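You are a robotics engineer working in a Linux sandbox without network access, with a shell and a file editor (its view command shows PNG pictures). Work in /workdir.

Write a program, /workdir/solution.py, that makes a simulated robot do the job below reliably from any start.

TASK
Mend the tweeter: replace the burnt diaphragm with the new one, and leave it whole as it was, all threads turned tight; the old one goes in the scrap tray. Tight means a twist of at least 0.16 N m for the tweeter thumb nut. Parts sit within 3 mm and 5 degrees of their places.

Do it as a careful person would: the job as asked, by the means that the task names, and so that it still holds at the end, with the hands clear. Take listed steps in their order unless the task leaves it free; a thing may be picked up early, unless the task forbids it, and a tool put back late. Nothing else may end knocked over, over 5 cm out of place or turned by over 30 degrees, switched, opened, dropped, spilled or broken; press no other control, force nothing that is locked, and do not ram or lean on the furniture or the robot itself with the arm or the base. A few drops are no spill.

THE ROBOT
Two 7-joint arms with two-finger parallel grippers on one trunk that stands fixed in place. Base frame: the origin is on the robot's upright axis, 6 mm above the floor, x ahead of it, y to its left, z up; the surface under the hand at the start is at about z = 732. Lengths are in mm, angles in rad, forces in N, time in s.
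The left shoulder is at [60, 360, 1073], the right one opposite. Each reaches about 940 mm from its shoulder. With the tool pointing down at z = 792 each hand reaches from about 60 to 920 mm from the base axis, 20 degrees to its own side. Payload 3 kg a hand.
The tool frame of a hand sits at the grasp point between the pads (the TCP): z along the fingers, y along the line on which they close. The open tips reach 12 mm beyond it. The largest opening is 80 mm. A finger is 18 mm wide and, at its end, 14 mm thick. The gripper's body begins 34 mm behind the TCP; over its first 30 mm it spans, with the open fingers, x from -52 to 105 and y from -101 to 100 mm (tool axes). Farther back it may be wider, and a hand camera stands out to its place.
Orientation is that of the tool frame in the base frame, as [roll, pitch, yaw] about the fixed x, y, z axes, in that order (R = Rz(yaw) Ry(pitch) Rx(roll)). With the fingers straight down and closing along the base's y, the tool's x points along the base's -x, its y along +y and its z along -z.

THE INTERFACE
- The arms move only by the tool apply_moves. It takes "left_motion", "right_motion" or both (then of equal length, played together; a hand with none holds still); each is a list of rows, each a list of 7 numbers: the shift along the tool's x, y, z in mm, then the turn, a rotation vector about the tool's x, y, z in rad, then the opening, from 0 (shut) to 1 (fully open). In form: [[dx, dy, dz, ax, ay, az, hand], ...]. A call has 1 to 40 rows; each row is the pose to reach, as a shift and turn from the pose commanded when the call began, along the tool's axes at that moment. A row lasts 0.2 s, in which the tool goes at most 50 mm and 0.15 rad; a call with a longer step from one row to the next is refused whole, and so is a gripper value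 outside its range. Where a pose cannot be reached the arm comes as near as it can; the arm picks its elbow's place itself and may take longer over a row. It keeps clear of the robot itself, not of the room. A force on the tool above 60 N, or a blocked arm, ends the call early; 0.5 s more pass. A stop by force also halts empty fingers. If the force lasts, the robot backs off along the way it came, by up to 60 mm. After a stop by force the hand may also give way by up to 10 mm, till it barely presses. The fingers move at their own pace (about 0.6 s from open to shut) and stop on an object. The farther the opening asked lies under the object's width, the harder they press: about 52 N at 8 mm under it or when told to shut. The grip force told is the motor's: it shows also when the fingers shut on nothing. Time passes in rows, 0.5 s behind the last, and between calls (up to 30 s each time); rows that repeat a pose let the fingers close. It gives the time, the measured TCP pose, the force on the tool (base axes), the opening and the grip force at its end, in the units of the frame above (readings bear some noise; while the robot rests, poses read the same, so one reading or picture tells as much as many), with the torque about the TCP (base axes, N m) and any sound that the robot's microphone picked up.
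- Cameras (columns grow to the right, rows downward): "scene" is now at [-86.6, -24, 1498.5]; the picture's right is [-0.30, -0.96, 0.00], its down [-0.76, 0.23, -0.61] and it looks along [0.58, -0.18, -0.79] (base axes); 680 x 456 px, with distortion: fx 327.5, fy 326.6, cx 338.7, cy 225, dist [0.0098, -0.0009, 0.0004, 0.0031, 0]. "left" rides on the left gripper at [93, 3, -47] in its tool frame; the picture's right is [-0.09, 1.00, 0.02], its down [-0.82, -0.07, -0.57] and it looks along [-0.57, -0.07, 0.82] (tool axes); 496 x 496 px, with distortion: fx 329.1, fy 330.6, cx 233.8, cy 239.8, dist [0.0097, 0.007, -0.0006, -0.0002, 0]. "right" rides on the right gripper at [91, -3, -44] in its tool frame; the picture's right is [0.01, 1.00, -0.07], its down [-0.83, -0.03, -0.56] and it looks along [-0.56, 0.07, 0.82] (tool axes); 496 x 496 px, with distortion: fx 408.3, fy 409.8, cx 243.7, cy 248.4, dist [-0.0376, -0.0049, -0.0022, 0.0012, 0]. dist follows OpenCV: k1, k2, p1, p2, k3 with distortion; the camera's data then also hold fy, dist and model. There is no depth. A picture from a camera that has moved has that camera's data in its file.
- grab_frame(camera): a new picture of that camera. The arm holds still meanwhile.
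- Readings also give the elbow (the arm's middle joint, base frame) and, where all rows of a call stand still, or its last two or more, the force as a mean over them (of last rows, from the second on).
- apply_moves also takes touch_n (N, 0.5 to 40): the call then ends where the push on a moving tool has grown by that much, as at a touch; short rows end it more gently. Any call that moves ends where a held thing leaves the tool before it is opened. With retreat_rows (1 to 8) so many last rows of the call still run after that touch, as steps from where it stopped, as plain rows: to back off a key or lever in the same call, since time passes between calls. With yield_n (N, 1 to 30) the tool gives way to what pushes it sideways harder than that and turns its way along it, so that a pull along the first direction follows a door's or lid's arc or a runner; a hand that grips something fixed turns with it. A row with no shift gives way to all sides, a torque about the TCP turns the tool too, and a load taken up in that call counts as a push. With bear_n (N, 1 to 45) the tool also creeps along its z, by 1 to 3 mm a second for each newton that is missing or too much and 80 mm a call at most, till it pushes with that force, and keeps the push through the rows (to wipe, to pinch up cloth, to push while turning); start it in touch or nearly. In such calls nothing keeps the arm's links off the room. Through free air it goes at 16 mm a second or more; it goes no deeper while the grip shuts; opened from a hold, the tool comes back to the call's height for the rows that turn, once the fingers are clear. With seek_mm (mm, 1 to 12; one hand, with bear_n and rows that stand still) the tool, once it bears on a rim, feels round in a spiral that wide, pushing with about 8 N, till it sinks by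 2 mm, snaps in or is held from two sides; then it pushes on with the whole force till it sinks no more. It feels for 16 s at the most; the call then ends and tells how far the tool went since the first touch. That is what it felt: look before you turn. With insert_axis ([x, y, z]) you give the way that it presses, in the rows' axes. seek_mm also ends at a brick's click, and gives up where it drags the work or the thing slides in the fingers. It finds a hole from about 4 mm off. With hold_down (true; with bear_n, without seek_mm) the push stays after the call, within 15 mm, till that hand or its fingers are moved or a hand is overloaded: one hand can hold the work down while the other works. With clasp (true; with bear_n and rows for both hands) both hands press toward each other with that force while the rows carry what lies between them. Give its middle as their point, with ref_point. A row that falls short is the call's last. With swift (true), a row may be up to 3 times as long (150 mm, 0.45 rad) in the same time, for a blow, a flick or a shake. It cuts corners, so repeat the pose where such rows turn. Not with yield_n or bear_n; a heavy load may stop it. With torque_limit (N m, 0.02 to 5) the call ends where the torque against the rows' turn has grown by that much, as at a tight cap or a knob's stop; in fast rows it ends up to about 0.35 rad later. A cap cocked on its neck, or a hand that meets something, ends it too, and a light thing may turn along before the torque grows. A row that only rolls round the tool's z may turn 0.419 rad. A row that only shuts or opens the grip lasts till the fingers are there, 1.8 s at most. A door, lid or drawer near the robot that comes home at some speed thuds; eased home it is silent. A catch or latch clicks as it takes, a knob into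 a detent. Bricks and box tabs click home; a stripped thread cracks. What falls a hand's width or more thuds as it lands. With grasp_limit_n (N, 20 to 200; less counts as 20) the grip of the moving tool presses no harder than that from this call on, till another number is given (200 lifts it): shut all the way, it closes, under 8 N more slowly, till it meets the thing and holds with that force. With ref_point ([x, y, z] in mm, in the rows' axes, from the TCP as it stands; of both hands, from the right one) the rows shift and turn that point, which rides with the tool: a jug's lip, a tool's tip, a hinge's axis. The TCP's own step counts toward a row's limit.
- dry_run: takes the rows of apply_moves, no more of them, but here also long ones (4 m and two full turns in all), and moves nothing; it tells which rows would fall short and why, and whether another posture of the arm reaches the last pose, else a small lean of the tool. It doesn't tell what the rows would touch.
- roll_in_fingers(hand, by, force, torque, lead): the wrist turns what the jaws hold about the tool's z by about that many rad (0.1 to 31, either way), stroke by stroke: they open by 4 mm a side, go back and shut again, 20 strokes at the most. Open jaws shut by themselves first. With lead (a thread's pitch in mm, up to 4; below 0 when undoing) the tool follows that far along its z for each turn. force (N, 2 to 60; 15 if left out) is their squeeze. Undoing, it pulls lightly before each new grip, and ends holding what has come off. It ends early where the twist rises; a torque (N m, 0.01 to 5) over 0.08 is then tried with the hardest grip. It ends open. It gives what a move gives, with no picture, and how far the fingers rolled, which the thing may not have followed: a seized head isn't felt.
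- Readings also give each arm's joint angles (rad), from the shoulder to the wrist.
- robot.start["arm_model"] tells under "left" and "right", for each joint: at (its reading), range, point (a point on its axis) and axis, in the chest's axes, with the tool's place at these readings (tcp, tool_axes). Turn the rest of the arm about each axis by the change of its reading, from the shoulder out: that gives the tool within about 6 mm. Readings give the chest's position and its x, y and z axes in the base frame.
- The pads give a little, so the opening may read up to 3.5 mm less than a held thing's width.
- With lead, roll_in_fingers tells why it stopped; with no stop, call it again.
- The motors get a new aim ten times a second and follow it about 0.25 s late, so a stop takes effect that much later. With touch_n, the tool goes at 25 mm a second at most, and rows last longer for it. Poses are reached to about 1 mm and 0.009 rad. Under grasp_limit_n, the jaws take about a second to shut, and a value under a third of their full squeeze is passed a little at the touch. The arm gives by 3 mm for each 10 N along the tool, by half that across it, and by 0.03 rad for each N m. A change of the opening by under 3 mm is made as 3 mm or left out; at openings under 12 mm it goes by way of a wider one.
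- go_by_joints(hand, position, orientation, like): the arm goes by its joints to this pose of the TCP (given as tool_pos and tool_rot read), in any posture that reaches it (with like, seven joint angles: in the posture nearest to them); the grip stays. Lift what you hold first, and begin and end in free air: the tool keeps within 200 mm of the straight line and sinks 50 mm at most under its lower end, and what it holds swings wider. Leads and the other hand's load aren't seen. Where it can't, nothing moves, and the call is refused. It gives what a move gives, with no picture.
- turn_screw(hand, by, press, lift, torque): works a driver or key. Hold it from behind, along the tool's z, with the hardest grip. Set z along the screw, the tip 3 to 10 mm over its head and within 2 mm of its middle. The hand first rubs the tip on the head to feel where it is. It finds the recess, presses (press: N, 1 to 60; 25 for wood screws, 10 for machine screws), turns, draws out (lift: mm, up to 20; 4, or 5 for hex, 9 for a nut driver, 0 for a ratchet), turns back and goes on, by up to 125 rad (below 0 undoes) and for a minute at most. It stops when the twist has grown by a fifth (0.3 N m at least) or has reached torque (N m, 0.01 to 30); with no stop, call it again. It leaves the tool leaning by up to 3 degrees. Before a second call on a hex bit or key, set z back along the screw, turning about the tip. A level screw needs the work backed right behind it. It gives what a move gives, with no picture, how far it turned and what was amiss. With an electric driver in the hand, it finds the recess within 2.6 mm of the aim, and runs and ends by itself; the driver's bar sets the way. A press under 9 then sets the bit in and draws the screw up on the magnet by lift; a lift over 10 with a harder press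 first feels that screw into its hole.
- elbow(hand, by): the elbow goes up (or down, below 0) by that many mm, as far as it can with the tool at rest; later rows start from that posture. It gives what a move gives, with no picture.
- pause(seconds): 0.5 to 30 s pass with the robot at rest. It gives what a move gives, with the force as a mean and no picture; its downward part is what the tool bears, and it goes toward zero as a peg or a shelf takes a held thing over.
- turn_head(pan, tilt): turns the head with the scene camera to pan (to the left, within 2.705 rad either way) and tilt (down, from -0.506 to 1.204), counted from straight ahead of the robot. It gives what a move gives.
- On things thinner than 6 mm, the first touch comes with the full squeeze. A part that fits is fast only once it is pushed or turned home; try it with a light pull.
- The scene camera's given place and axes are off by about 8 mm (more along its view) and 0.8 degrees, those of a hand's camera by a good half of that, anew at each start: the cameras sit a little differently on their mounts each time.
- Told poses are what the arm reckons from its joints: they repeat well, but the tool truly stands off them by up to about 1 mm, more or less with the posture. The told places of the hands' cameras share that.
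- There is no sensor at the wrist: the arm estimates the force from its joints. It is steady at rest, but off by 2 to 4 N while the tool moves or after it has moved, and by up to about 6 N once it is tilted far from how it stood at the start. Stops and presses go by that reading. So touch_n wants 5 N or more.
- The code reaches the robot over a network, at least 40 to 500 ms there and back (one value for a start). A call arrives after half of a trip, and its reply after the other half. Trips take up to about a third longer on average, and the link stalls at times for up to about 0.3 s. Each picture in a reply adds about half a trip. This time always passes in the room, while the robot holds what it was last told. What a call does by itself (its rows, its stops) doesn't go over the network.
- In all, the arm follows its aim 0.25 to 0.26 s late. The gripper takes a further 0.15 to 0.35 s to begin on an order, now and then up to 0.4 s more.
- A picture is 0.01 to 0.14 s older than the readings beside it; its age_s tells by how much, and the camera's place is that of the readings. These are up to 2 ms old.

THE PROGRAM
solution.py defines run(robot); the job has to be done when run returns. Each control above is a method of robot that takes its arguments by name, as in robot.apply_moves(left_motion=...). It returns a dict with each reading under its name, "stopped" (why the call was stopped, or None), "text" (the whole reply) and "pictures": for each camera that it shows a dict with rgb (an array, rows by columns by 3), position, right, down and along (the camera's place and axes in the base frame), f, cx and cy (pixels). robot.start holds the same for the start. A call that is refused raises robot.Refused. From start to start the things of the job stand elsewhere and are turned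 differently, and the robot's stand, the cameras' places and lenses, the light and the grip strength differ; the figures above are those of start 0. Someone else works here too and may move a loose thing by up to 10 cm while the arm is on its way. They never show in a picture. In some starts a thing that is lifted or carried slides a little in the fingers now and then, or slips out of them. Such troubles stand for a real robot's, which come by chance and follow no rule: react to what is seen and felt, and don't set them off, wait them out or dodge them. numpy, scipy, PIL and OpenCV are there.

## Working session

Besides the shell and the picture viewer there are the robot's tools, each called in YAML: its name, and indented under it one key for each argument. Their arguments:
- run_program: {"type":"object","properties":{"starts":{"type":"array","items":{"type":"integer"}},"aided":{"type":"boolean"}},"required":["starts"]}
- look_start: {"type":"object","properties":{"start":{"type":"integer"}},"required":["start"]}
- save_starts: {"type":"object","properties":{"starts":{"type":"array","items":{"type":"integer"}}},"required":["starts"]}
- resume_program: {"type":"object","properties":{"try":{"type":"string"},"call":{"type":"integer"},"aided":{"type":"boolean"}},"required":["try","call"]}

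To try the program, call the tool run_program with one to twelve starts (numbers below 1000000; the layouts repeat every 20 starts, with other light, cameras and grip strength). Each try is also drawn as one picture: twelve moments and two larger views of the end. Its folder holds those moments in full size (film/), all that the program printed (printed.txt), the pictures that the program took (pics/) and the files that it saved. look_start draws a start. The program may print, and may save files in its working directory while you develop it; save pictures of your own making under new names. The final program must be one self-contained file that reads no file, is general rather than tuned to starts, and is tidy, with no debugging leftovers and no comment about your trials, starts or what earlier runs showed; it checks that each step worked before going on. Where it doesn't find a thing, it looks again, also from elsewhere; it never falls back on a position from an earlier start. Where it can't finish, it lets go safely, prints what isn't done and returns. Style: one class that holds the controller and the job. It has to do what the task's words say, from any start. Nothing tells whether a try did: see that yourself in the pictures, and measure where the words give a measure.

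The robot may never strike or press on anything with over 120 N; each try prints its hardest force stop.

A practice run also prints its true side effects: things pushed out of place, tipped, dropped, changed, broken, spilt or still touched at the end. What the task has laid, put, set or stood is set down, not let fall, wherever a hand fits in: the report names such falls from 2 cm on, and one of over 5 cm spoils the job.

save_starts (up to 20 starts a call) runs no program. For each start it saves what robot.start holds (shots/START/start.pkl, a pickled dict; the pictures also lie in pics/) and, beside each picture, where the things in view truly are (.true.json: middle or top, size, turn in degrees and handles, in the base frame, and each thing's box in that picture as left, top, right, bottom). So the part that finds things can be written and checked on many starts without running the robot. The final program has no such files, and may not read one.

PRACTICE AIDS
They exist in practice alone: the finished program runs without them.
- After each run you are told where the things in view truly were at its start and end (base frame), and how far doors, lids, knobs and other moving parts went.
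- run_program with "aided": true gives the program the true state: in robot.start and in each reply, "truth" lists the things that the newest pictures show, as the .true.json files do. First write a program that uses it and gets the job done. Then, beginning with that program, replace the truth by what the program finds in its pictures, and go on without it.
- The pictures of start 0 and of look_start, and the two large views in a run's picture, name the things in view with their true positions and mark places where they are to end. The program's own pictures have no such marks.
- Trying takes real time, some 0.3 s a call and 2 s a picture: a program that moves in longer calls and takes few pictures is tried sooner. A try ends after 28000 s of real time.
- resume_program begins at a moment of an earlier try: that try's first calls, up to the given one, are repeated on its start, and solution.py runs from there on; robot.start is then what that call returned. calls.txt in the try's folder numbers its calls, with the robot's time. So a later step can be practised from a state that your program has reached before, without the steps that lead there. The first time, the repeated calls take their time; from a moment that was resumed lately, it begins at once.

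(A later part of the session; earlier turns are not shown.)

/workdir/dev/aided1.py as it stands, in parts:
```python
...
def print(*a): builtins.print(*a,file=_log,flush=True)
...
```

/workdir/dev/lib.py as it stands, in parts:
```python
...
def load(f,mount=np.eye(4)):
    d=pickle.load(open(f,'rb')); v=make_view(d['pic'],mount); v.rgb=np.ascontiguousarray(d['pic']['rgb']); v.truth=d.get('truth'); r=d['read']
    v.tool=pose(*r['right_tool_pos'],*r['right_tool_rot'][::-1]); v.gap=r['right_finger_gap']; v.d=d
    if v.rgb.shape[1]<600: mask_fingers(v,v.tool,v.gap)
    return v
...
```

```bash
cd /workdir && cat dev/base.py dev/aided1.py dev/lib.py dev/t1.py dev/mont.py
```

```text
import numpy as np, cv2, pickle
from scipy.spatial.transform import Rotation as Rot
np.set_printoptions(precision=2, suppress=True, linewidth=200)

import builtins
_log=open('log.txt','w')
def print(*a): builtins.print(*a,file=_log,flush=True)
def down(yaw=0.0, pitch=0.0):
    return Rot.from_euler('z', yaw).as_matrix() @ Rot.from_euler('y', pitch).as_matrix() @ np.diag([-1., 1, -1])

class B:
    def __init__(s, robot):
        s.r = robot; s.last = robot.start; s.truth = {}
        s.open = {h: min(1,robot.start[h+'_finger_gap']/80) for h in ('left','right')}
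        for h in s.open:
            if robot.start[h+'_gripper_force']>5: s.open[h]=0
        s.n=0
        s.note(robot.start)
        s.cmd={h:s.pose(h) for h in s.open}
    def note(s, d, tag=None, h='right'):
        if h+'_tool_pos' in d: s.last = d
        if 'truth' in d:
            T={}
            t=d['truth']
            if isinstance(t,dict): t=t['things']
            for x in t: T.setdefault(x['name'],[]).append(x)
            s.truth.update(T)
        if tag:
            print(tag, 't',d['time_s'], 'p',d[h+'_tool_pos'], 'r',d[h+'_tool_rot'],'F', d[h+'_contact_force'],d.get(h+'_mean force',''),'M', d[h+'_moment'], 'gap',d[h+'_finger_gap'], d[h+'_gripper_force'], 'STOP', d['stopped'])
            ex=[l for l in d['text'].split('\n') if not l.startswith(('time_s','left_','right_','chest','head pan','right joints','left joints'))]
            if ex: print('    ', ex)
        return d
    def pose(s, h='right'):
        return np.array(s.last[h+'_tool_pos']), Rot.from_euler('xyz', s.last[h+'_tool_rot']).as_matrix()
    def move(s, p=None, R=None, g=None, h='right', step=40, turn=0.14, hold=0, tag=None, **kw):
        p0, R0 = s.cmd[h]
        p = p0 if p is None else np.array(p, float); R = R0 if R is None else R
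        if g is not None: s.open[h] = g/80
        d = R0.T @ (p-p0); w = Rot.from_matrix(R0.T @ R).as_rotvec()
        n = int(max(1, np.ceil(np.linalg.norm(d)/step), np.ceil(np.linalg.norm(w)/turn)))
        n = min(n, 40-hold)
        rows = [[*(d*k/n), *(w*k/n), s.open[h]] for k in range(1, n+1)]
        rows += [rows[-1]]*hold
        d = s.note(s.r.apply_moves(**{h+'_motion': [[float(v) for v in r] for r in rows]}, **kw), tag, h)
        s.cmd[h] = s.pose(h) if d['stopped'] or 'bear_n' in kw or 'yield_n' in kw else (p, R)
        return d
    def tr(s, *names):
        print('      TRUE', [(x['name'][:6]+x['name'][-4:], x['centre'], x['yaw'], x['tilt'], x['foot_top_z']) for k in s.truth for x in s.truth[k] if any(n in k for n in names)])
    def pic(s, name, cam='right'):
        d = s.note(s.r.grab_frame(camera=cam))
        pickle.dump({'pic': d['pictures'][cam], 'truth': s.truth, 'read': {k: v for k, v in s.last.items() if k not in ('pictures',)}}, open(f'x_{name}.pkl', 'wb'))
        return d['pictures'][cam]
    def look(s, target, dist, yaw, pitch, h='right'):
        R = down(yaw, pitch)
        cam = np.array([92., 0, -45]); al = np.array([-.565, 0, .825])
        s.move(np.array(target) - R @ (cam + al*dist), R, h=h, tag='look')
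import numpy as np, cv2, pickle
from scipy.spatial.transform import Rotation as Rot
np.set_printoptions(precision=2, suppress=True, linewidth=200)

import builtins
_log=open('log.txt','w')
def print(*a): builtins.print(*a,file=_log,flush=True)
def down(yaw=0.0, pitch=0.0):
    return Rot.from_euler('z', yaw).as_matrix() @ Rot.from_euler('y', pitch).as_matrix() @ np.diag([-1., 1, -1])

class B:
    def __init__(s, robot):
        s.r = robot; s.last = robot.start; s.truth = {}
        s.open = {h: min(1,robot.start[h+'_finger_gap']/80) for h in ('left','right')}
        for h in s.open:
            if robot.start[h+'_gripper_force']>5: s.open[h]=0
        s.n=0
        s.note(robot.start)
        s.cmd={h:s.pose(h) for h in s.open}
    def note(s, d, tag=None, h='right'):
        if h+'_tool_pos' in d: s.last = d
        if 'truth' in d:
            T={}
            t=d['truth']
            if isinstance(t,dict): t=t['things']
            for x in t: T.setdefault(x['name'],[]).append(x)
            s.truth.update(T)
        if tag:
            print(tag, 't',d['time_s'], 'p',d[h+'_tool_pos'], 'r',d[h+'_tool_rot'],'F', d[h+'_contact_force'],d.get(h+'_mean force',''),'M', d[h+'_moment'], 'gap',d[h+'_finger_gap'], d[h+'_gripper_force'], 'STOP', d['stopped'])
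            ex=[l for l in d['text'].split('\n') if not l.startswith(('time_s','left_','right_','chest','head pan','right joints','left joints'))]
            if ex: print('    ', ex)
        return d
    def pose(s, h='right'):
        return np.array(s.last[h+'_tool_pos']), Rot.from_euler('xyz', s.last[h+'_tool_rot']).as_matrix()
    def move(s, p=None, R=None, g=None, h='right', step=40, turn=0.14, hold=0, tag=None, **kw):
        p0, R0 = s.cmd[h]
        p = p0 if p is None else np.array(p, float); R = R0 if R is None else R
        if g is not None: s.open[h] = g/80
        d = R0.T @ (p-p0); w = Rot.from_matrix(R0.T @ R).as_rotvec()
        n = int(max(1, np.ceil(np.linalg.norm(d)/step), np.ceil(np.linalg.norm(w)/turn)))
        n = min(n, 40-hold)
        rows = [[*(d*k/n), *(w*k/n), s.open[h]] for k in range(1, n+1)]
        rows += [rows[-1]]*hold
        d = s.note(s.r.apply_moves(**{h+'_motion': [[float(v) for v in r] for r in rows]}, **kw), tag, h)
        s.cmd[h] = s.pose(h) if d['stopped'] or 'bear_n' in kw or 'yield_n' in kw else (p, R)
        return d
    def tr(s, *names):
        print('      TRUE', [(x['name'][:6]+x['name'][-4:], x['centre'], x['yaw'], x['tilt'], x['foot_top_z']) for k in s.truth for x in s.truth[k] if any(n in k for n in names)])
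    def pic(s, name, cam='right'):
        d = s.note(s.r.grab_frame(camera=cam))
        pickle.dump({'pic': d['pictures'][cam], 'truth': s.truth, 'read': {k: v for k, v in s.last.items() if k not in ('pictures',)}}, open(f'x_{name}.pkl', 'wb'))
        return d['pictures'][cam]
    def look(s, target, dist, yaw, pitch, h='right'):
        R = down(yaw, pitch)
        cam = np.array([92., 0, -45]); al = np.array([-.565, 0, .825])
        s.move(np.array(target) - R @ (cam + al*dist), R, h=h, tag='look')
import time
def run(robot):
    t0=time.time()
    b = B(robot)
    b.move([400,300,1078],h='left')
    T=lambda n:b.truth[n][0]
    mag=T('horn tweeter magnet'); k=mag['size'][0]/100; c=np.array(mag['centre'][:2]); table=mag['centre'][2]-25.4*k; plate=table+32.4*k
    yaw=np.radians(mag['yaw']%180)
    nuts=[np.array([*x['centre'][:2],x['foot_top_z'][1]]) for x in b.truth['tweeter thumb nut']]
    c=(c+nuts[0][:2]+nuts[1][:2])/3
    u=np.array([np.cos(yaw),np.sin(yaw)])
    for n in nuts: n[:2]=(n[:2]+c+41*k*u*np.sign((n[:2]-c)@u))/2
    w=20*k; o=(w+7)/80
    def views(name,P,ys=((0,0),(0,0.5))):
        for i,(y,p) in enumerate(ys):
            b.look(P,200,y,p); b.pic(f'{name}{i}')
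    def strokes(sg,n,first,dz):
        rows=[]
        for i in range(n):
            z=dz*i
            if not(first and i==0): rows+=[[0,0,z-dz*(i>0),0,0,0,o]]+[[0,0,z-dz*(i>0),0,0,-sg*.4*j,o] for j in (1,2,3,4)]+[[0,0,z,0,0,-sg*1.6,o]]
            rows+=[[0,0,z,0,0,-sg*1.6,0]]+[[0,0,z,0,0,-sg*.4*j,0] for j in (3,2,1,0)]
        b.note(robot.apply_moves(right_motion=rows)); p,R=b.cmd['right']; b.cmd['right']=(p-[0,0,z],R); b.open['right']=0
    views('tw',[*c,plate+20],((0,0),(0,0.5),(1.4,0)))
    parks=[np.array([440,c[1]+40]),np.array([440,c[1]-30])]; cpark=np.array([440,c[1]-130])
    safe=plate+90*k; held=[]
    for i,n in enumerate(nuts):
        b.move([*n[:2],safe],down(yaw+0.8),g=w+7)
        b.move(n+[0,0,2],touch_n=8,tag='at nut'); b.pic(f'atnut{i}')
        for j in range(11):
            strokes(-1,3,False,-0.25)
            p=b.cmd['right'][0]+[0,0,0.25]
            if j<4: b.move(p); continue
            d=b.move(p+[0,0,3],hold=1,tag=f'pull{j}')
            if d['right_tool_pos'][2]>p[2]+2 and d['right_contact_force'][2]>-4: break
            b.move(p)
        b.tr('nut')
        x=min(b.truth['tweeter thumb nut'],key=lambda x:np.hypot(*(n[:2]-x['centre'][:2]))); L=b.pose()[0][2]-x['foot_top_z'][0]
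        b.move(p+[0,0,16],touch_n=8); b.move([*n[:2],safe]); b.pic(f'nuthand{i}')
        b.move([*parks[i],safe],down(0)); b.move([*parks[i],table+L+6]); b.pic(f'nuthandb{i}')
        b.move([*parks[i],table+L-2],step=1,touch_n=8,tag='set'); held.append(b.pose()[0][2]-table)
        b.move([*parks[i],b.pose()[0][2]],tag='relax')
        b.move(g=w+12); b.move([*parks[i],table+70]); b.pic(f'nutpark{i}'); b.tr('nut','magnet')
        b.move([*parks[i],safe])
    print('REAL',time.time()-t0)
    views('cov',[*c,plate+20],((yaw-np.pi/2,0),(0,0.5)))
    Rc=down(yaw-np.pi/2); zc=plate+42*k-7
    b.move([*c,safe],Rc,g=33*k+14); b.move([*c,zc],touch_n=8,tag='at cover'); b.move(g=0,tag='grip'); b.pic('covgrip')
    b.move([*c,zc+25],step=2,touch_n=25,tag='lift'); b.tr('cover','magnet','burnt'); b.move([*c,zc+45],hold=2,tag='lift'); b.pic('covhand')
    b.move([*cpark,zc+45]); b.move([*cpark,zc-32.4*k+6]); b.move([*cpark,zc-32.4*k-6],step=1,touch_n=6,tag='set'); b.move(tag='zero');b.move(b.cmd['right'][0]+[0,0,5],tag='up5'); b.move(b.cmd['right'][0]-[0,0,4],tag='down4')
    b.move(g=33*k+14); b.move([*cpark,safe],tag='clear'); b.cmd['right']=b.pose(); b.pic('covpark'); b.tr('cover')
    views('old',[*c,plate+10],((yaw-np.pi/2,0),(0,0.5),(yaw,0)))
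    Rd=down(yaw); zd=plate+4*k+12
    b.move([*c,zd+40],Rd,g=49*k+12); b.move([*c,zd],touch_n=8,tag='at old'); b.move(g=0,grasp_limit_n=25,tag='grip'); b.pic('oldgrip')
    b.move([*c,zd+4],step=1,tag='lift');b.move([*c,zd+12],step=2,touch_n=25,tag='lift'); b.tr('magnet','burnt'); b.move([*c,safe],tag='lift'); b.pic('oldhand')
    tray=np.array(T('scrap')['top'])
    b.move([*tray[:2],safe+30],down(0)); b.pic('tray'); b.move(tray+[0,0,zd-plate+6]); b.move(tray+[0,0,zd-plate-2],step=1,touch_n=8,tag='set'); b.move(g=49*k+10); b.move([*tray[:2],safe]); b.pic('tray2'); b.tr('burnt','tray')
    views('seat',[*c,plate],((yaw-np.pi/2,-0.3),(0,0.5),(yaw,0)))
    nd=np.array(T('new diaphragm')['centre'][:2])
    b.move([*nd,safe],down(0),g=49*k+16); b.pic('new'); nd=np.array(T('new diaphragm')['centre'][:2]); b.move([*nd,table+45]); b.pic('newb'); b.move([*nd,table+zd-plate],touch_n=8,tag='at new'); b.move(g=0,tag='grip'); b.move([*nd,safe]); b.pic('newhand')
    b.move([*c,safe],Rd); b.move([*c,zd+10]); b.pic('newover'); b.tr('new','magnet')
    c2=c+np.array(T('horn tweeter magnet')['centre'][:2])-T('new diaphragm')['centre'][:2]
    b.move([*c2,zd+8]); b.move([*c2,zd-3],step=1,touch_n=8,tag='set'); b.tr('new','magnet'); b.move(g=49*k+12); b.move([*c,safe]); b.tr('new','magnet')
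    views('in',[*c,plate+10],((yaw,0),(yaw-np.pi/2,0)))
    b.move([*cpark,safe],Rc,g=33*k+14,grasp_limit_n=200); b.move([*cpark,zc-32.4*k],touch_n=8,tag='at cover'); b.move(g=0,tag='grip'); b.move([*cpark,zc+45]); b.move([*c,zc+45]); b.move([*c,zc+25]); b.pic('covover'); b.tr('cover','magnet')
    d=b.move([*c,zc-3],step=1,touch_n=8,tag='set'); b.tr('cover','magnet')
    if b.pose()[0][2]>zc+3: b.move(hold=2,bear_n=12,seek_mm=4,tag='seek'); b.tr('cover','magnet')
    b.move(g=33*k+14); b.move([*c,safe]); b.cmd['right']=b.pose(); b.tr('cover','magnet')
    print('REAL',time.time()-t0)
    for i,n in enumerate(nuts[:1]):
        b.move([*parks[i],safe],down(0),g=w+14); b.move([*parks[i],table+50]); b.move([*parks[i],table+held[i]],touch_n=8); b.move(g=0,tag='grip'); b.move([*parks[i],safe])
        b.move([*n[:2],safe],down(yaw-0.8)); top=plate+18.5*k+held[i]
        b.move([*n[:2],top+4],tag='over'); b.pic(f'nutover{i}'); b.tr('nut','magnet')
        b.move([*n[:2],top-12],step=1,touch_n=6,tag='set'); b.tr('nut')
        if b.pose()[0][2]>top-4: b.move(hold=2,bear_n=8,seek_mm=3,tag='seek'); b.tr('nut')
        b.move(g=w+7,tag='open'); b.tr('nut'); b.cmd['right']=b.pose(); b.move([*n[:2],top-8*k],down(yaw-0.8),grasp_limit_n=20)
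        for j in range(6):
            strokes(1,3,False,0.25); b.move(b.cmd['right'][0]-[0,0,.25],tag=f'on{j}'); b.tr('nut')
        for j in range(12):
            p=b.cmd['right'][0]
            b.move(g=w+7,tag='  open'); 
            b.move([*n[:2],max(p[2]-.25,plate+32.8*k+2)]); b.move(R=down(yaw+0.8),turn=0.14); b.move(g=0)
            d=b.move(R=down(yaw-0.8),torque_limit=0.15,tag=f'slow{j}'); b.tr('nut','magnet')
    b.move(g=w+7); b.move([*n[:2],safe])
    print('REAL',time.time()-t0)
import pickle,glob,sys,os,time
from PIL import Image
for f in sorted(glob.glob('/workdir/src/[a-d]_*.py')): exec(open(f).read())
np.set_printoptions(precision=2, suppress=True, linewidth=200)
def load(f,mount=np.eye(4)):
    d=pickle.load(open(f,'rb')); v=make_view(d['pic'],mount); v.rgb=np.ascontiguousarray(d['pic']['rgb']); v.truth=d.get('truth'); r=d['read']
    v.tool=pose(*r['right_tool_pos'],*r['right_tool_rot'][::-1]); v.gap=r['right_finger_gap']; v.d=d
    if v.rgb.shape[1]<600: mask_fingers(v,v.tool,v.gap)
    return v
def draw(v,scene,scale,S=600,full=False):
    U=[project(v,carried(at,outline(v,scene,i,scale)[0]*scale)) for i,(n,at) in enumerate(scene)]
    A=np.vstack(U); c=(A.min(0)+A.max(0))/2; h=(A.max(0)-A.min(0)).max()/2+10; box=(c[0]-h,c[1]-h,2*h)
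    if full: box=(0,0,496)
    k=S/box[2]; M=np.array([[k,0,-box[0]*k],[0,k,-box[1]*k]])
    im=cv2.warpAffine(v.rgb,M,(S,S),flags=cv2.INTER_CUBIC); im=(255*(im/255.)**0.65).astype(np.uint8)
    cl=cv2.warpAffine(v.clear,M,(S,S)); im[(cl>.3)&(cl<.7)]=(0,255,255)
    for q in A: cv2.circle(im,(int((q[0]-box[0])*k*16),int((q[1]-box[1])*k*16)),12,(255,0,255),-1,cv2.LINE_AA,4)
    return im
def sheet(ims,cols,f='/workdir/pics/a.png'):
    ims=list(ims)
    while len(ims)%cols: ims.append(ims[0]*0)
    Image.fromarray(np.vstack([np.hstack(ims[i:i+cols]) for i in range(0,len(ims),cols)])).save(f)
def tw(n):
    m=pose(*n[:4]); return [('magnet',m),('cover',m@pose(n[5],n[6])),('nut',m@pose(STUD_OUT,0,EAR+n[7])),('nut',m@pose(-STUD_OUT,0,EAR+n[8]))],n[4],pose(*n[9:15])
def calib(V):
    t=V[0].truth['horn tweeter magnet'][0]; k=t['size'][0]/100
    n0=np.r_[t['centre'][:2],t['centre'][2]+7*k,np.radians(t['yaw']),k,0,0,.5,.5,np.zeros(6)]
    sp=[10,10,10,.1,.05,.4,.4,1.5,1.5,4,4,4,.008,.008,.008]
    n,q=fit(V,tw,n0,sp,(14,14,10,10,7,5,3,2,2)); return n0,n,q
from lib import *
ims=[]; cal={}
for r in sorted(glob.glob('../runs/00[89]_*')):
    V=[load(f) for f in sorted(glob.glob(r+'/x_tw?.pkl'))]
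    t=time.time(); n0,n,q=calib(V); cal[r]=n
    print(r[-7:],(n-n0)[:5]*[1,1,1,57,100],n[5:9],n[9:]*[1,1,1,1e3,1e3,1e3],q,round(time.time()-t,1))
    if r[-2:] in('42','50'): ims+=[draw(v,*tw(n)[:2]) for v in V[:3]]
sheet(ims,3); pickle.dump(cal,open('cal.pkl','wb'))
import sys,pickle,numpy as np,cv2
from PIL import Image
out=sys.argv[1]; cols=int(sys.argv[2]); sc=float(sys.argv[3]); ims=[]
for f in sys.argv[4:]:
    im=pickle.load(open(f,'rb'))['pic']['rgb'] if f.endswith('pkl') else np.array(Image.open(f).convert('RGB'))
    im=cv2.resize(np.ascontiguousarray(im),None,fx=sc,fy=sc,interpolation=cv2.INTER_CUBIC if sc>1 else cv2.INTER_AREA)
    cv2.putText(im,f.split('/')[-1],(4,14),0,0.5,(255,255,0),1)
    ims.append(im)
H=max(i.shape[0] for i in ims);W=max(i.shape[1] for i in ims)
ims=[np.pad(i,((0,H-i.shape[0]),(0,W-i.shape[1]),(0,0))) for i in ims]
while len(ims)%cols: ims.append(ims[0]*0)
Image.fromarray(np.vstack([np.hstack(ims[i:i+cols]) for i in range(0,len(ims),cols)])).save(out)
```

```bash
cd /workdir && python dev/mont.py pics/a.png 4 0.9 runs/009_start42/x_{far,tw0,tw1,tw2,tw3,tw4,nut,new,newb,newhand,newhand2}.pkl && python dev/mont.py pics/b.png 2 1.3 runs/009_start{42,50,59,47}/x_scene.pkl
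```

```text
(no output)
```

View /workdir/pics/a.png

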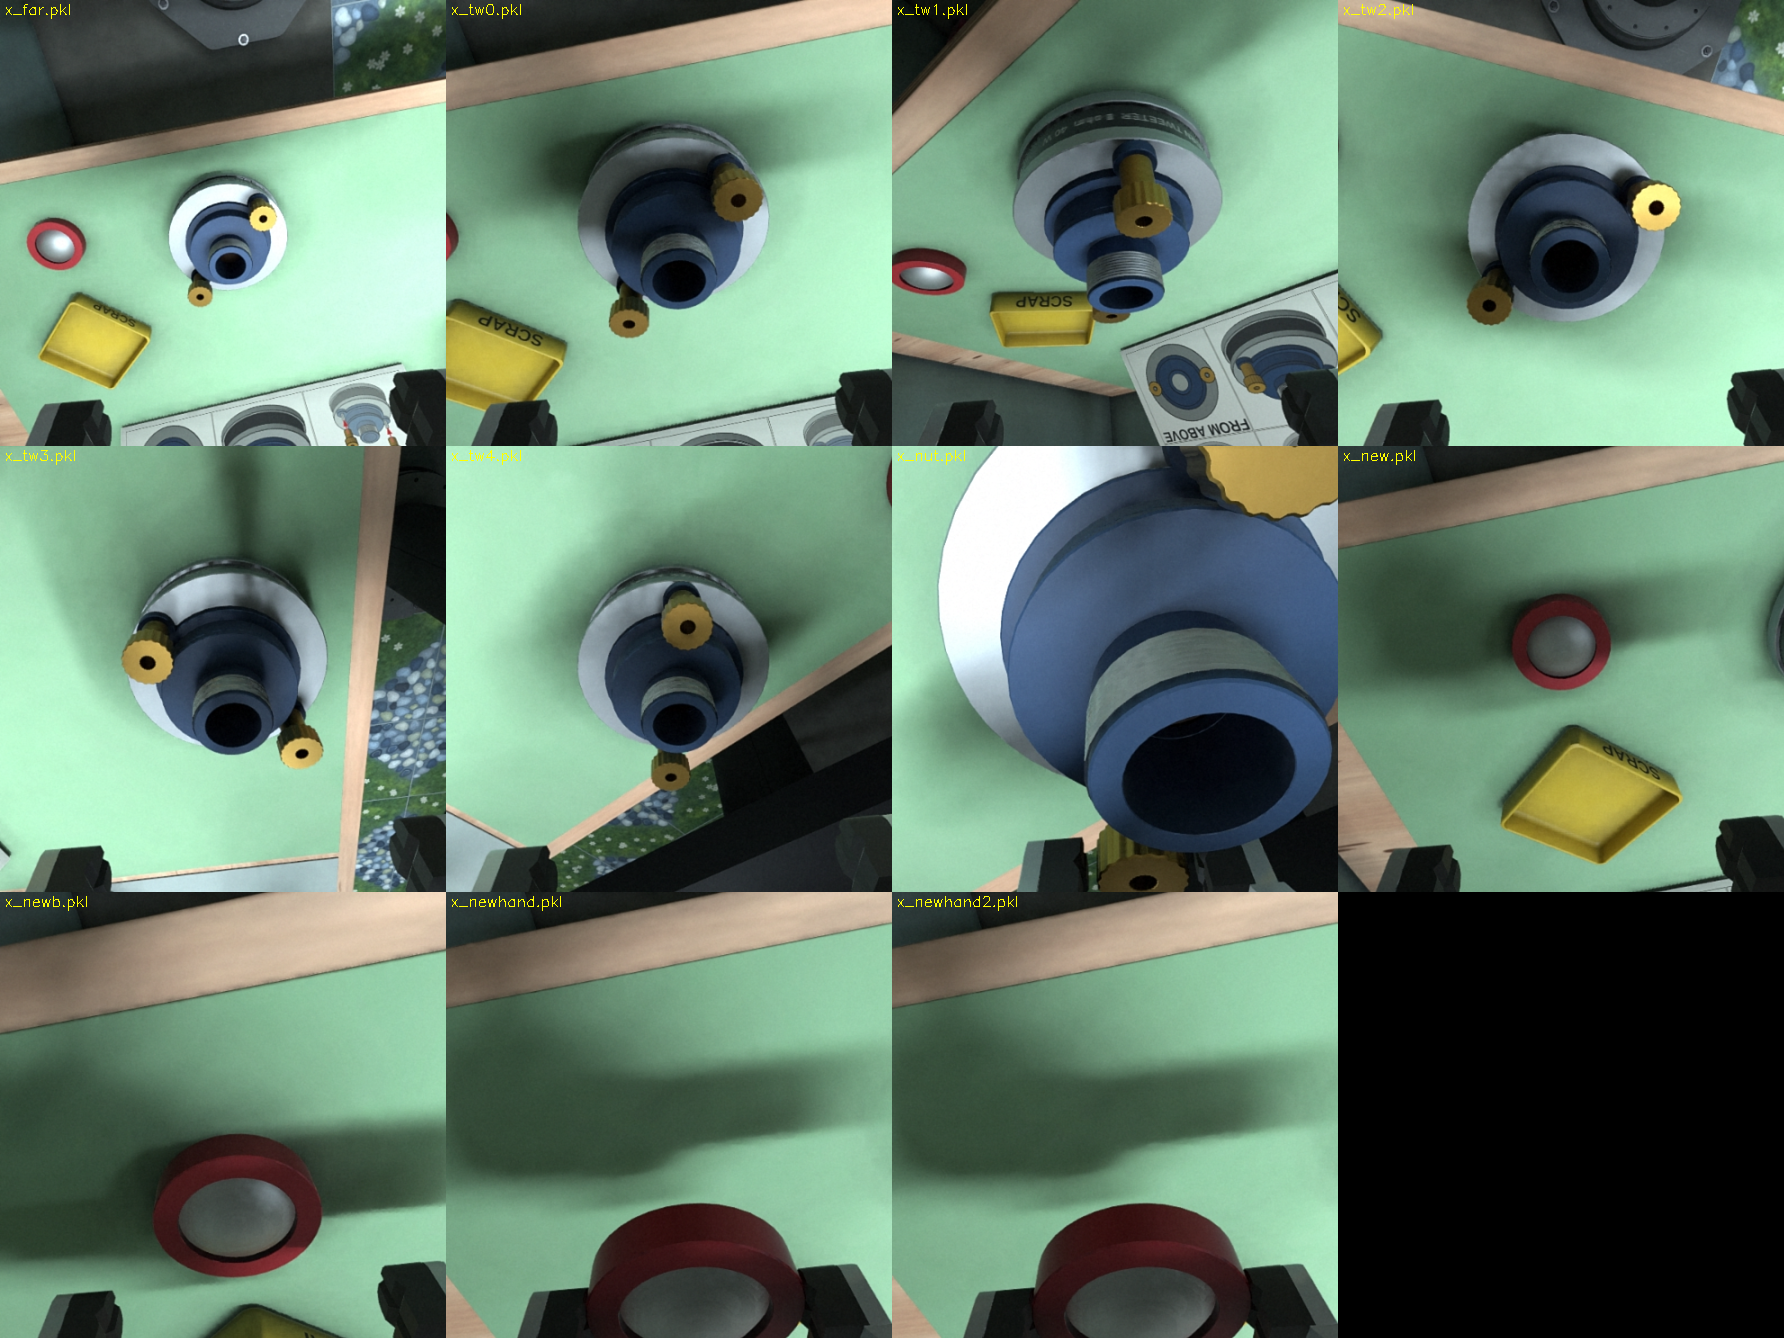

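View /workdir/pics/b.png

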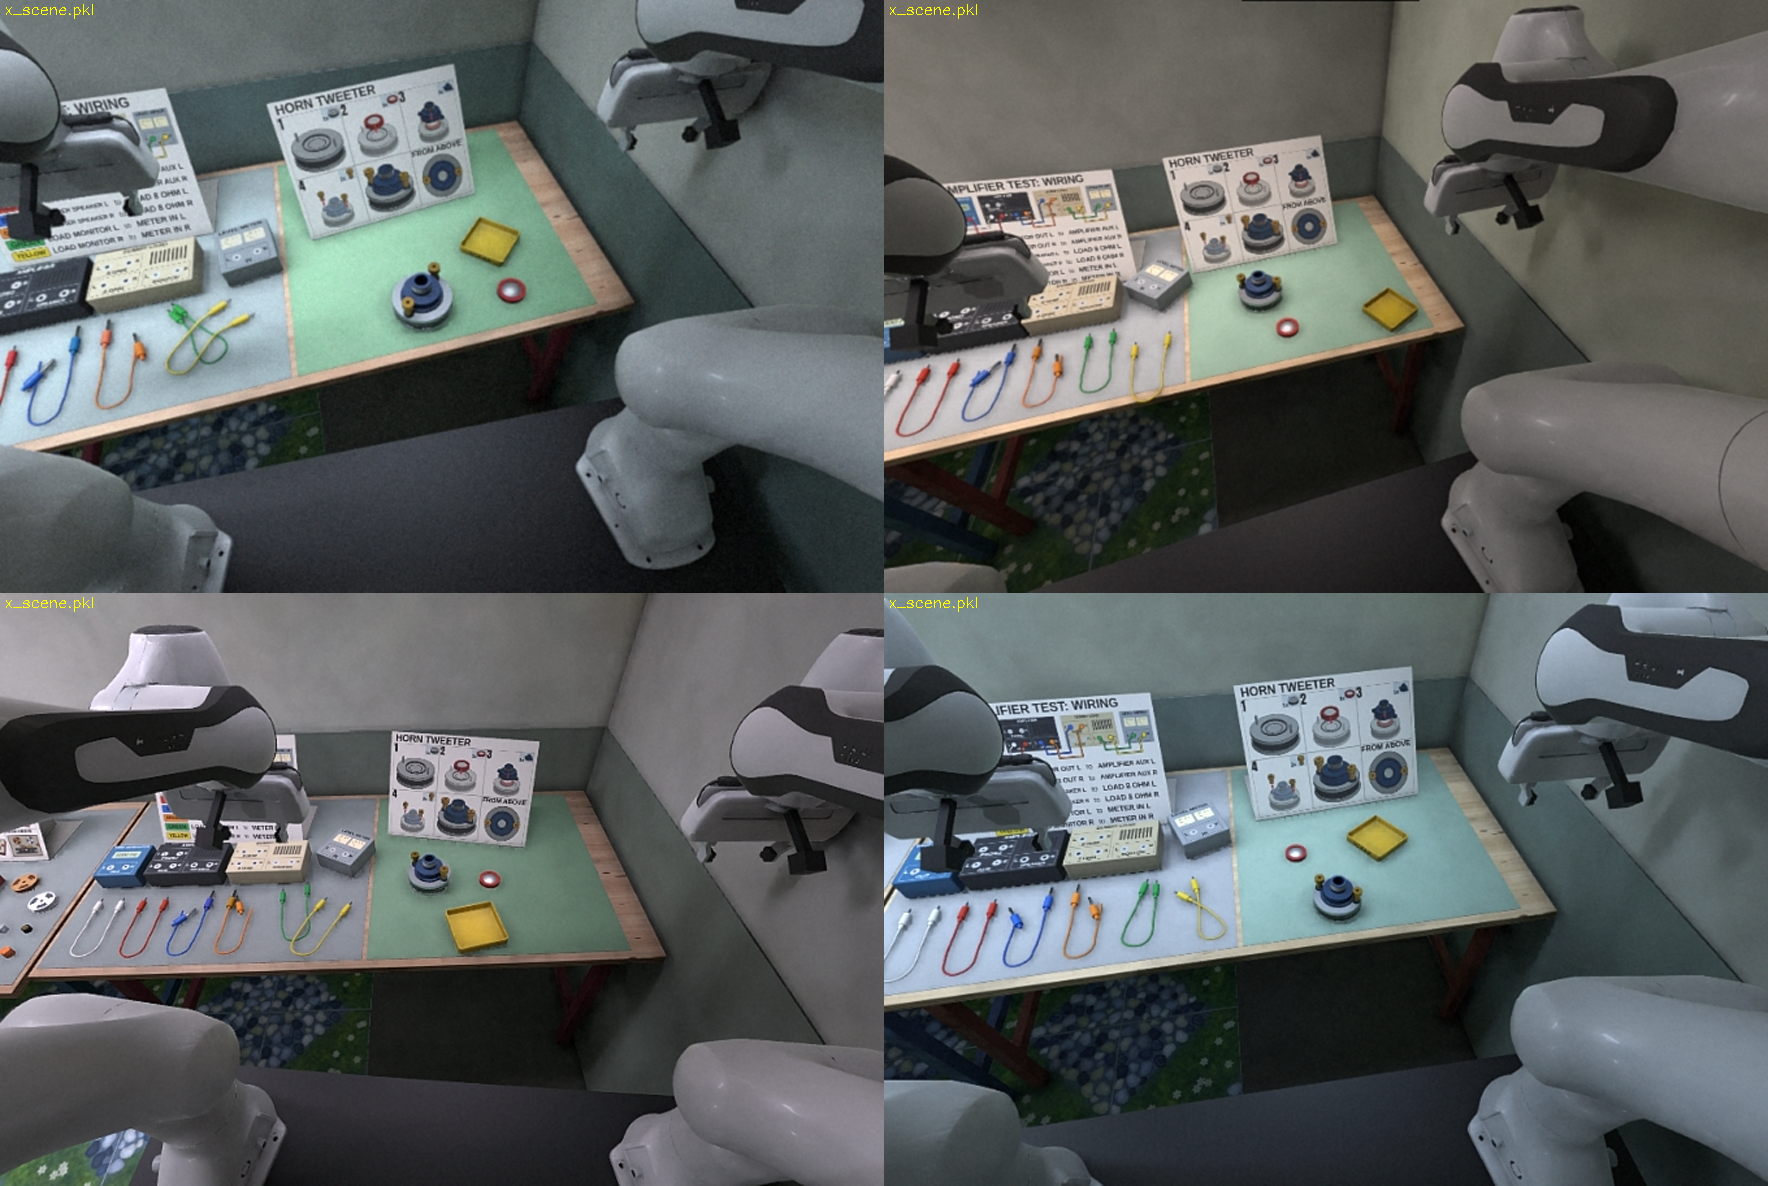

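```bash
cd /workdir && python dev/mont.py pics/a.png 6 0.62 runs/008_start5/x_{atnut0,atnut1,nuthand0,nuthandb0,nutpark1,cov0,covgrip,covhand,covpark,old0,oldgrip,oldhand,tray,tray2,seat0,seat2,newover,in0,covover,nutover0}.pkl runs/008_start0/x_{atnut1,nuthand0,covover,nutover0}.pkl
```

```text
(no output)
```

View /workdir/pics/a.png

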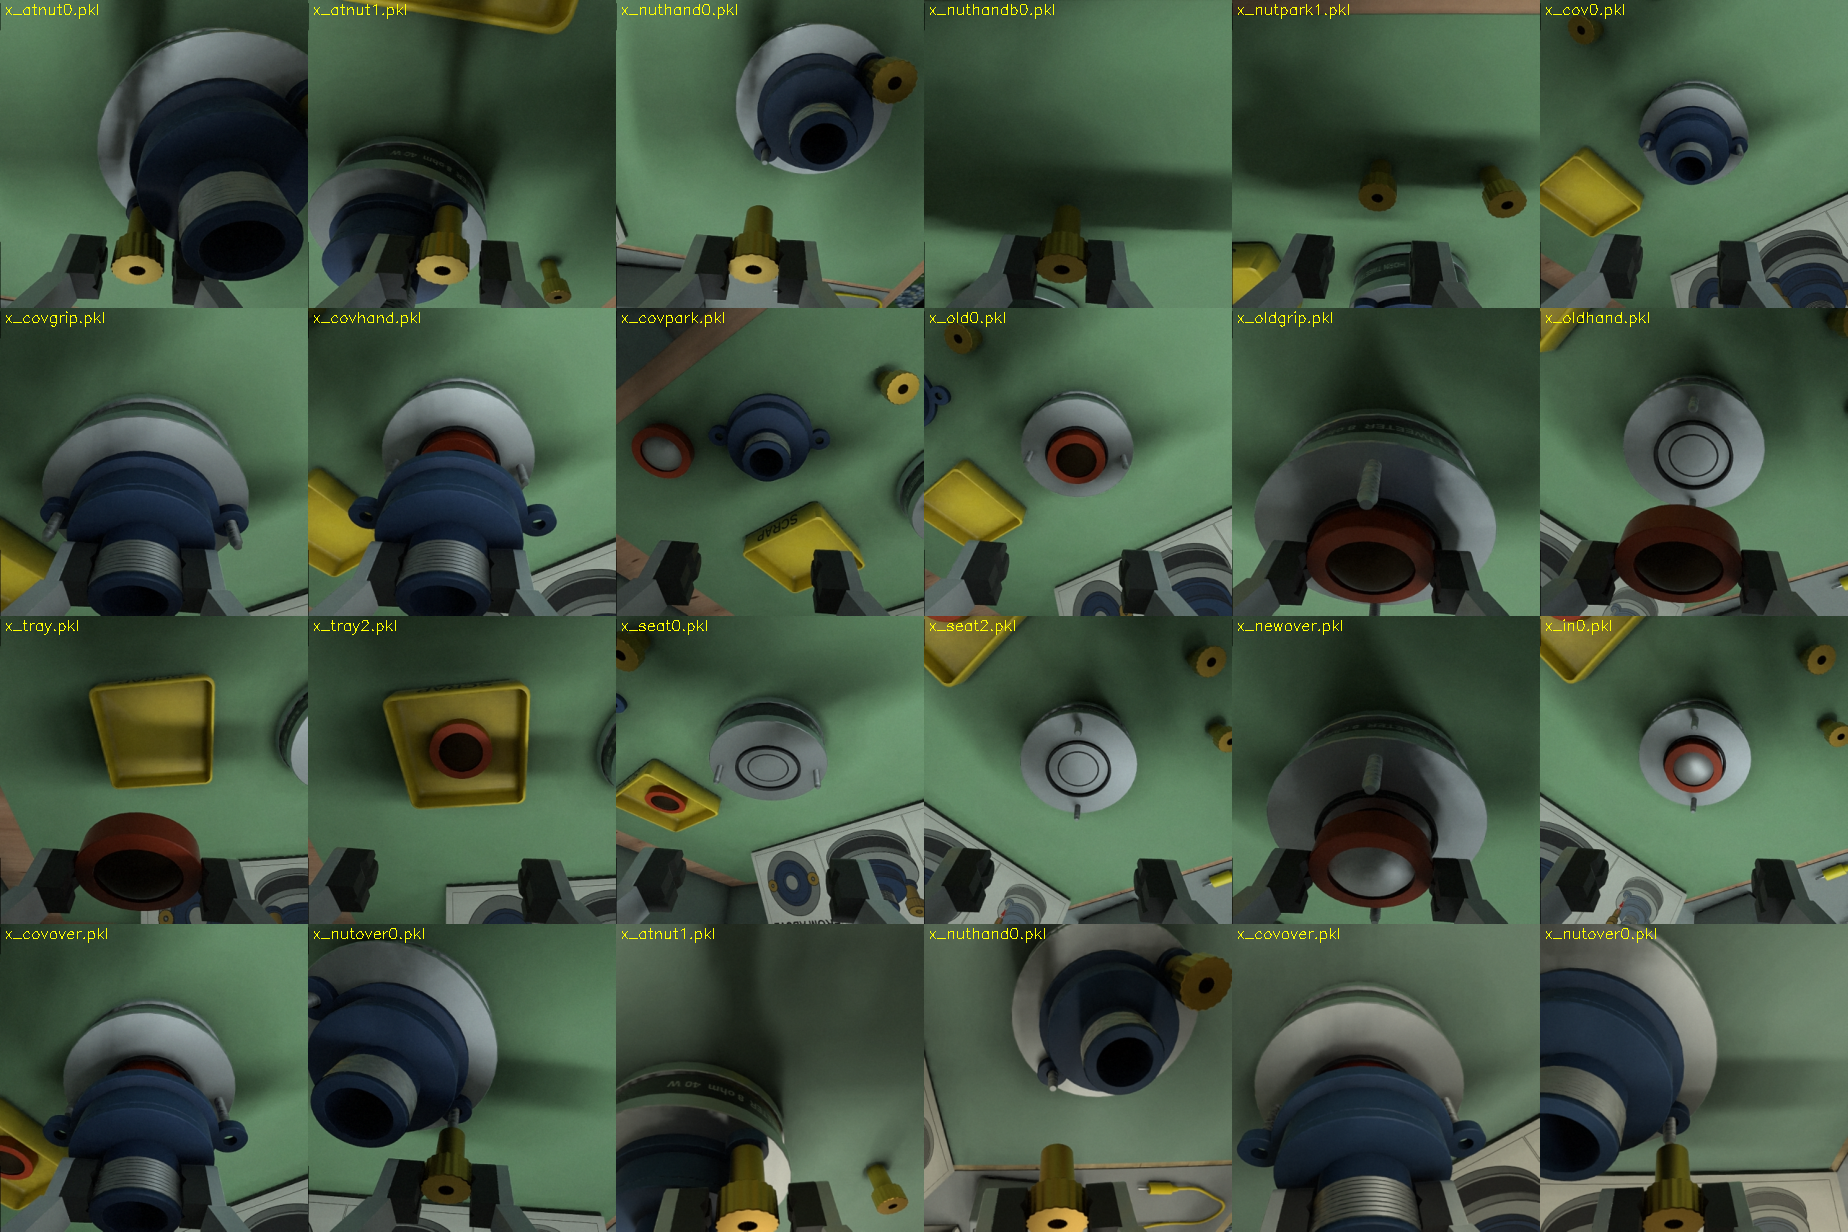

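```bash
cd /workdir && python - <<'E'
import pickle,json,numpy as np
d=pickle.load(open('shots/0/start.pkl','rb'))
print([j['range'] for j in d['arm_model']['right']['joints']] if 'joints' in d['arm_model']['right'] else d['arm_model']['right'])
print([k for k in d]); 
d=pickle.load(open('runs/009_start42/x_nut.pkl','rb'))
print(d['read']['text'])
for k,v in d['truth'].items():
    if any(s in k for s in ('tweeter','diaph','tray','cover','leaf','mat')): print(k,v)
E
ls shots/0 shots/0/pics; grep -h "TRUE\|^[a-z]" runs/009_start42/log.txt | cut -c1-230 | sed -n 8,40p
```

```text
{'at': [0.03229, -0.3927, 0.08395, 2.47837, 0.03648, 1.05366, 0.09128], 'range': [[-2.86234, 2.86234], [-1.72788, 1.72788], [-2.86234, 2.86234], [0.10472, 3.03687], [-2.86234, 2.86234], [-0.57596, 3.12414], [-3.64774, 2.07694]], 'point': [[60.0, -360.0, 0.0], [60.0, -360.0, 0.0], [-60.9, -363.9, 292.0], [14.8, -354.5, 323.4], [387.7, -317.2, 205.7], [387.7, -317.2, 205.7], [475.4, -309.2, 98.8]], 'axis': [[0.0, 0.0, 1.0], [-0.0322, 0.9995, 0.0], [-0.3824, -0.0123, 0.9239], [-0.1096, 0.9935, -0.0321], [0.8662, 0.0796, -0.4933], [-0.0918, 0.9958, -0.0004], [0.0013, -0.0003, -1.0]], 'slides': [False, False, False, False, False, False, False], 'tcp': [475.6, -309.2, -1.2], 'tool_axes': [[-1.0, -0.0006, -0.0013], [-0.0006, 1.0, -0.0003], [0.0013, -0.0003, -1.0]]}
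['stopped', 'text', 'time_s', 'left_tool_pos', 'left_tool_rot', 'left_contact_force', 'left_moment', 'left_finger_gap', 'left_gripper_force', 'left_joint angles', 'left_elbow', 'right_tool_pos', 'right_tool_rot', 'right_contact_force', 'right_moment', 'right_finger_gap', 'right_gripper_force', 'right_joint angles', 'right_elbow', 'chest position', 'chest axes', 'head pan, tilt', 'pictures', 'arm_model']
time_s: 50.4
left_tool_pos: [399.9, 330.0, 1100.0]
left_tool_rot: [-3.142, 0.0, -3.14]
left_contact_force: [1.3, 0.3, -1.0]
left_mean force: [1.32, 0.32, -1.06]
left_moment: [0.01, 0.01, 0.2]
left_finger_gap: 79.9
left_gripper_force: 0.1
left_joint angles: [0.351, -0.698, -0.229, 2.623, -0.155, 1.208, 0.23]
left_elbow: [-67.0, 425.8, 1366.8]
right_tool_pos: [384.4, -48.3, 818.5]
right_tool_rot: [-3.138, -0.002, -0.508]
right_contact_force: [0.6, -1.0, -0.3]
right_mean force: [0.57, -1.04, -0.28]
right_moment: [0.44, 0.07, 0.17]
right_finger_gap: 30.6
right_gripper_force: 0.0
right_joint angles: [0.202, 0.284, 0.497, 2.546, -0.387, 0.365, -1.588]
right_elbow: [206.8, -290.2, 1355.8]
chest position: [0.0, 0.2, 1073.0]
chest axes: [[1.0, 0.0, 0.0], [0.0, 1.0, 0.0], [0.0, 0.0, 1.0]]
head pan, tilt: [-0.197, 0.941]
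horn tweeter magnet [{'name': 'horn tweeter magnet', 'centre': [420.0, -81.0, 770.0], 'size': [118.0, 118.0, 60.0], 'yaw': -42.0, 'tilt': 0, 'foot_top_z': [740.0, 800.0]}]
throat cover [{'name': 'throat cover', 'centre': [420.0, -81.0, 803.0], 'size': [117.0, 83.0, 49.0], 'yaw': -42.0, 'tilt': 0, 'foot_top_z': [778.0, 827.0]}]
new diaphragm [{'name': 'new diaphragm', 'centre': [420.0, -264.0, 748.0], 'size': [58.0, 58.0, 17.0], 'yaw': 72.0, 'tilt': 0, 'foot_top_z': [740.0, 757.0]}]
tweeter thumb nut [{'name': 'tweeter thumb nut', 'centre': [385.0, -48.0, 801.0], 'size': [24.0, 24.0, 32.0], 'yaw': -64.0, 'tilt': 0, 'foot_top_z': [784.0, 817.0]}, {'name': 'tweeter thumb nut', 'centre': [456.0, -113.0, 801.0], 'size': [24.0, 24.0, 32.0], 'yaw': -42.0, 'tilt': 0, 'foot_top_z': [785.0, 817.0]}]
burnt diaphragm [{'name': 'burnt diaphragm', 'centre': [420.0, -81.0, 787.0], 'size': [58.0, 58.0, 17.0], 'yaw': -42.0, 'tilt': 0, 'foot_top_z': [778.0, 795.0]}]
scrap tray [{'name': 'scrap tray', 'centre': [557.0, -255.0, 750.0], 'size': [103.0, 103.0, 21.0], 'yaw': -130.0, 'tilt': 0, 'foot_top_z': [740.0, 761.0]}]
leaflet [{'name': 'leaflet', 'centre': [774.0, -47.0, 867.0], 'size': [402.0, 184.0, 254.0], 'yaw': -79.0, 'tilt': 0, 'foot_top_z': [740.0, 994.0]}]
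shots/0:
pics
start.pkl

shots/0/pics:
000_left.json
000_left.png
000_left.true.json
000_right.json
000_right.png
000_right.true.json
000_scene.json
000_scene.png
000_scene.true.json
at t 23.6 p [384.2, -49.2, 817.7] r [3.14, 0.0, -0.018] F [0.5, -0.2, -1.1]  M [0.09, 0.01, 0.07] gap 31.3 0.0 STOP None
      TRUE [('horn tgnet', [420.0, -81.0, 770.0], -42.0, 0, [740.0, 800.0]), ('new diragm', [420.0, -264.0, 748.0], 72.0, 0, [740.0, 757.0]), ('scrap tray', [557.0, -255.0, 750.0], -130.0, 0, [740.0, 761.0])]
      TRUE [('new diragm', [420.0, -264.0, 748.0], 72.0, 0, [740.0, 757.0])]
at new t 81.1 p [419.6, -264.3, 756.2] r [3.142, 0.002, 3.141] F [-0.3, 0.4, -0.5]  M [0.04, 0.04, 0.16] gap 73.4 0.1 STOP None
grip t 83.2 p [419.6, -264.4, 756.3] r [3.142, 0.002, 3.141] F [-0.3, 0.3, -0.4] [-0.23, 0.32, -0.44] M [0.04, 0.08, 0.17] gap 56.9 26.9 STOP None
      TRUE [('new diragm', [420.0, -264.0, 748.0], 72.0, 0, [740.0, 757.0])]
up t 85.1 p [420.1, -264.2, 840.0] r [-3.14, 0.0, 3.141] F [1.0, -1.0, -0.1]  M [0.13, 0.18, 0.11] gap 56.9 24.1 STOP None
      TRUE [('new diragm', [421.0, -264.0, 830.0], 73.0, 0, [821.0, 839.0])]
carry t 88.3 p [420.5, -79.8, 870.2] r [3.142, 0.0, -3.14] F [1.4, -1.0, -0.3]  M [0.11, 0.16, 0.24] gap 56.9 24.8 STOP None
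      TRUE [('new diragm', [420.0, -263.0, 860.0], 73.0, 0, [852.0, 869.0])]
carry t 91.0 p [419.6, -264.0, 839.7] r [-3.14, 0.002, 3.141] F [1.2, -0.1, -0.7]  M [0.08, 0.23, 0.17] gap 56.9 24.9 STOP None
      TRUE [('new diragm', [421.0, -263.0, 830.0], 73.0, 0, [822.0, 839.0])]
      TRUE [('horn tgnet', [420.0, -81.0, 770.0], -42.0, 0, [740.0, 800.0]), ('new diragm', [421.0, -264.0, 748.0], 73.0, 0, [740.0, 757.0]), ('scrap tray', [557.0, -255.0, 750.0], -130.0, 0, [740.0, 761.0])]
```

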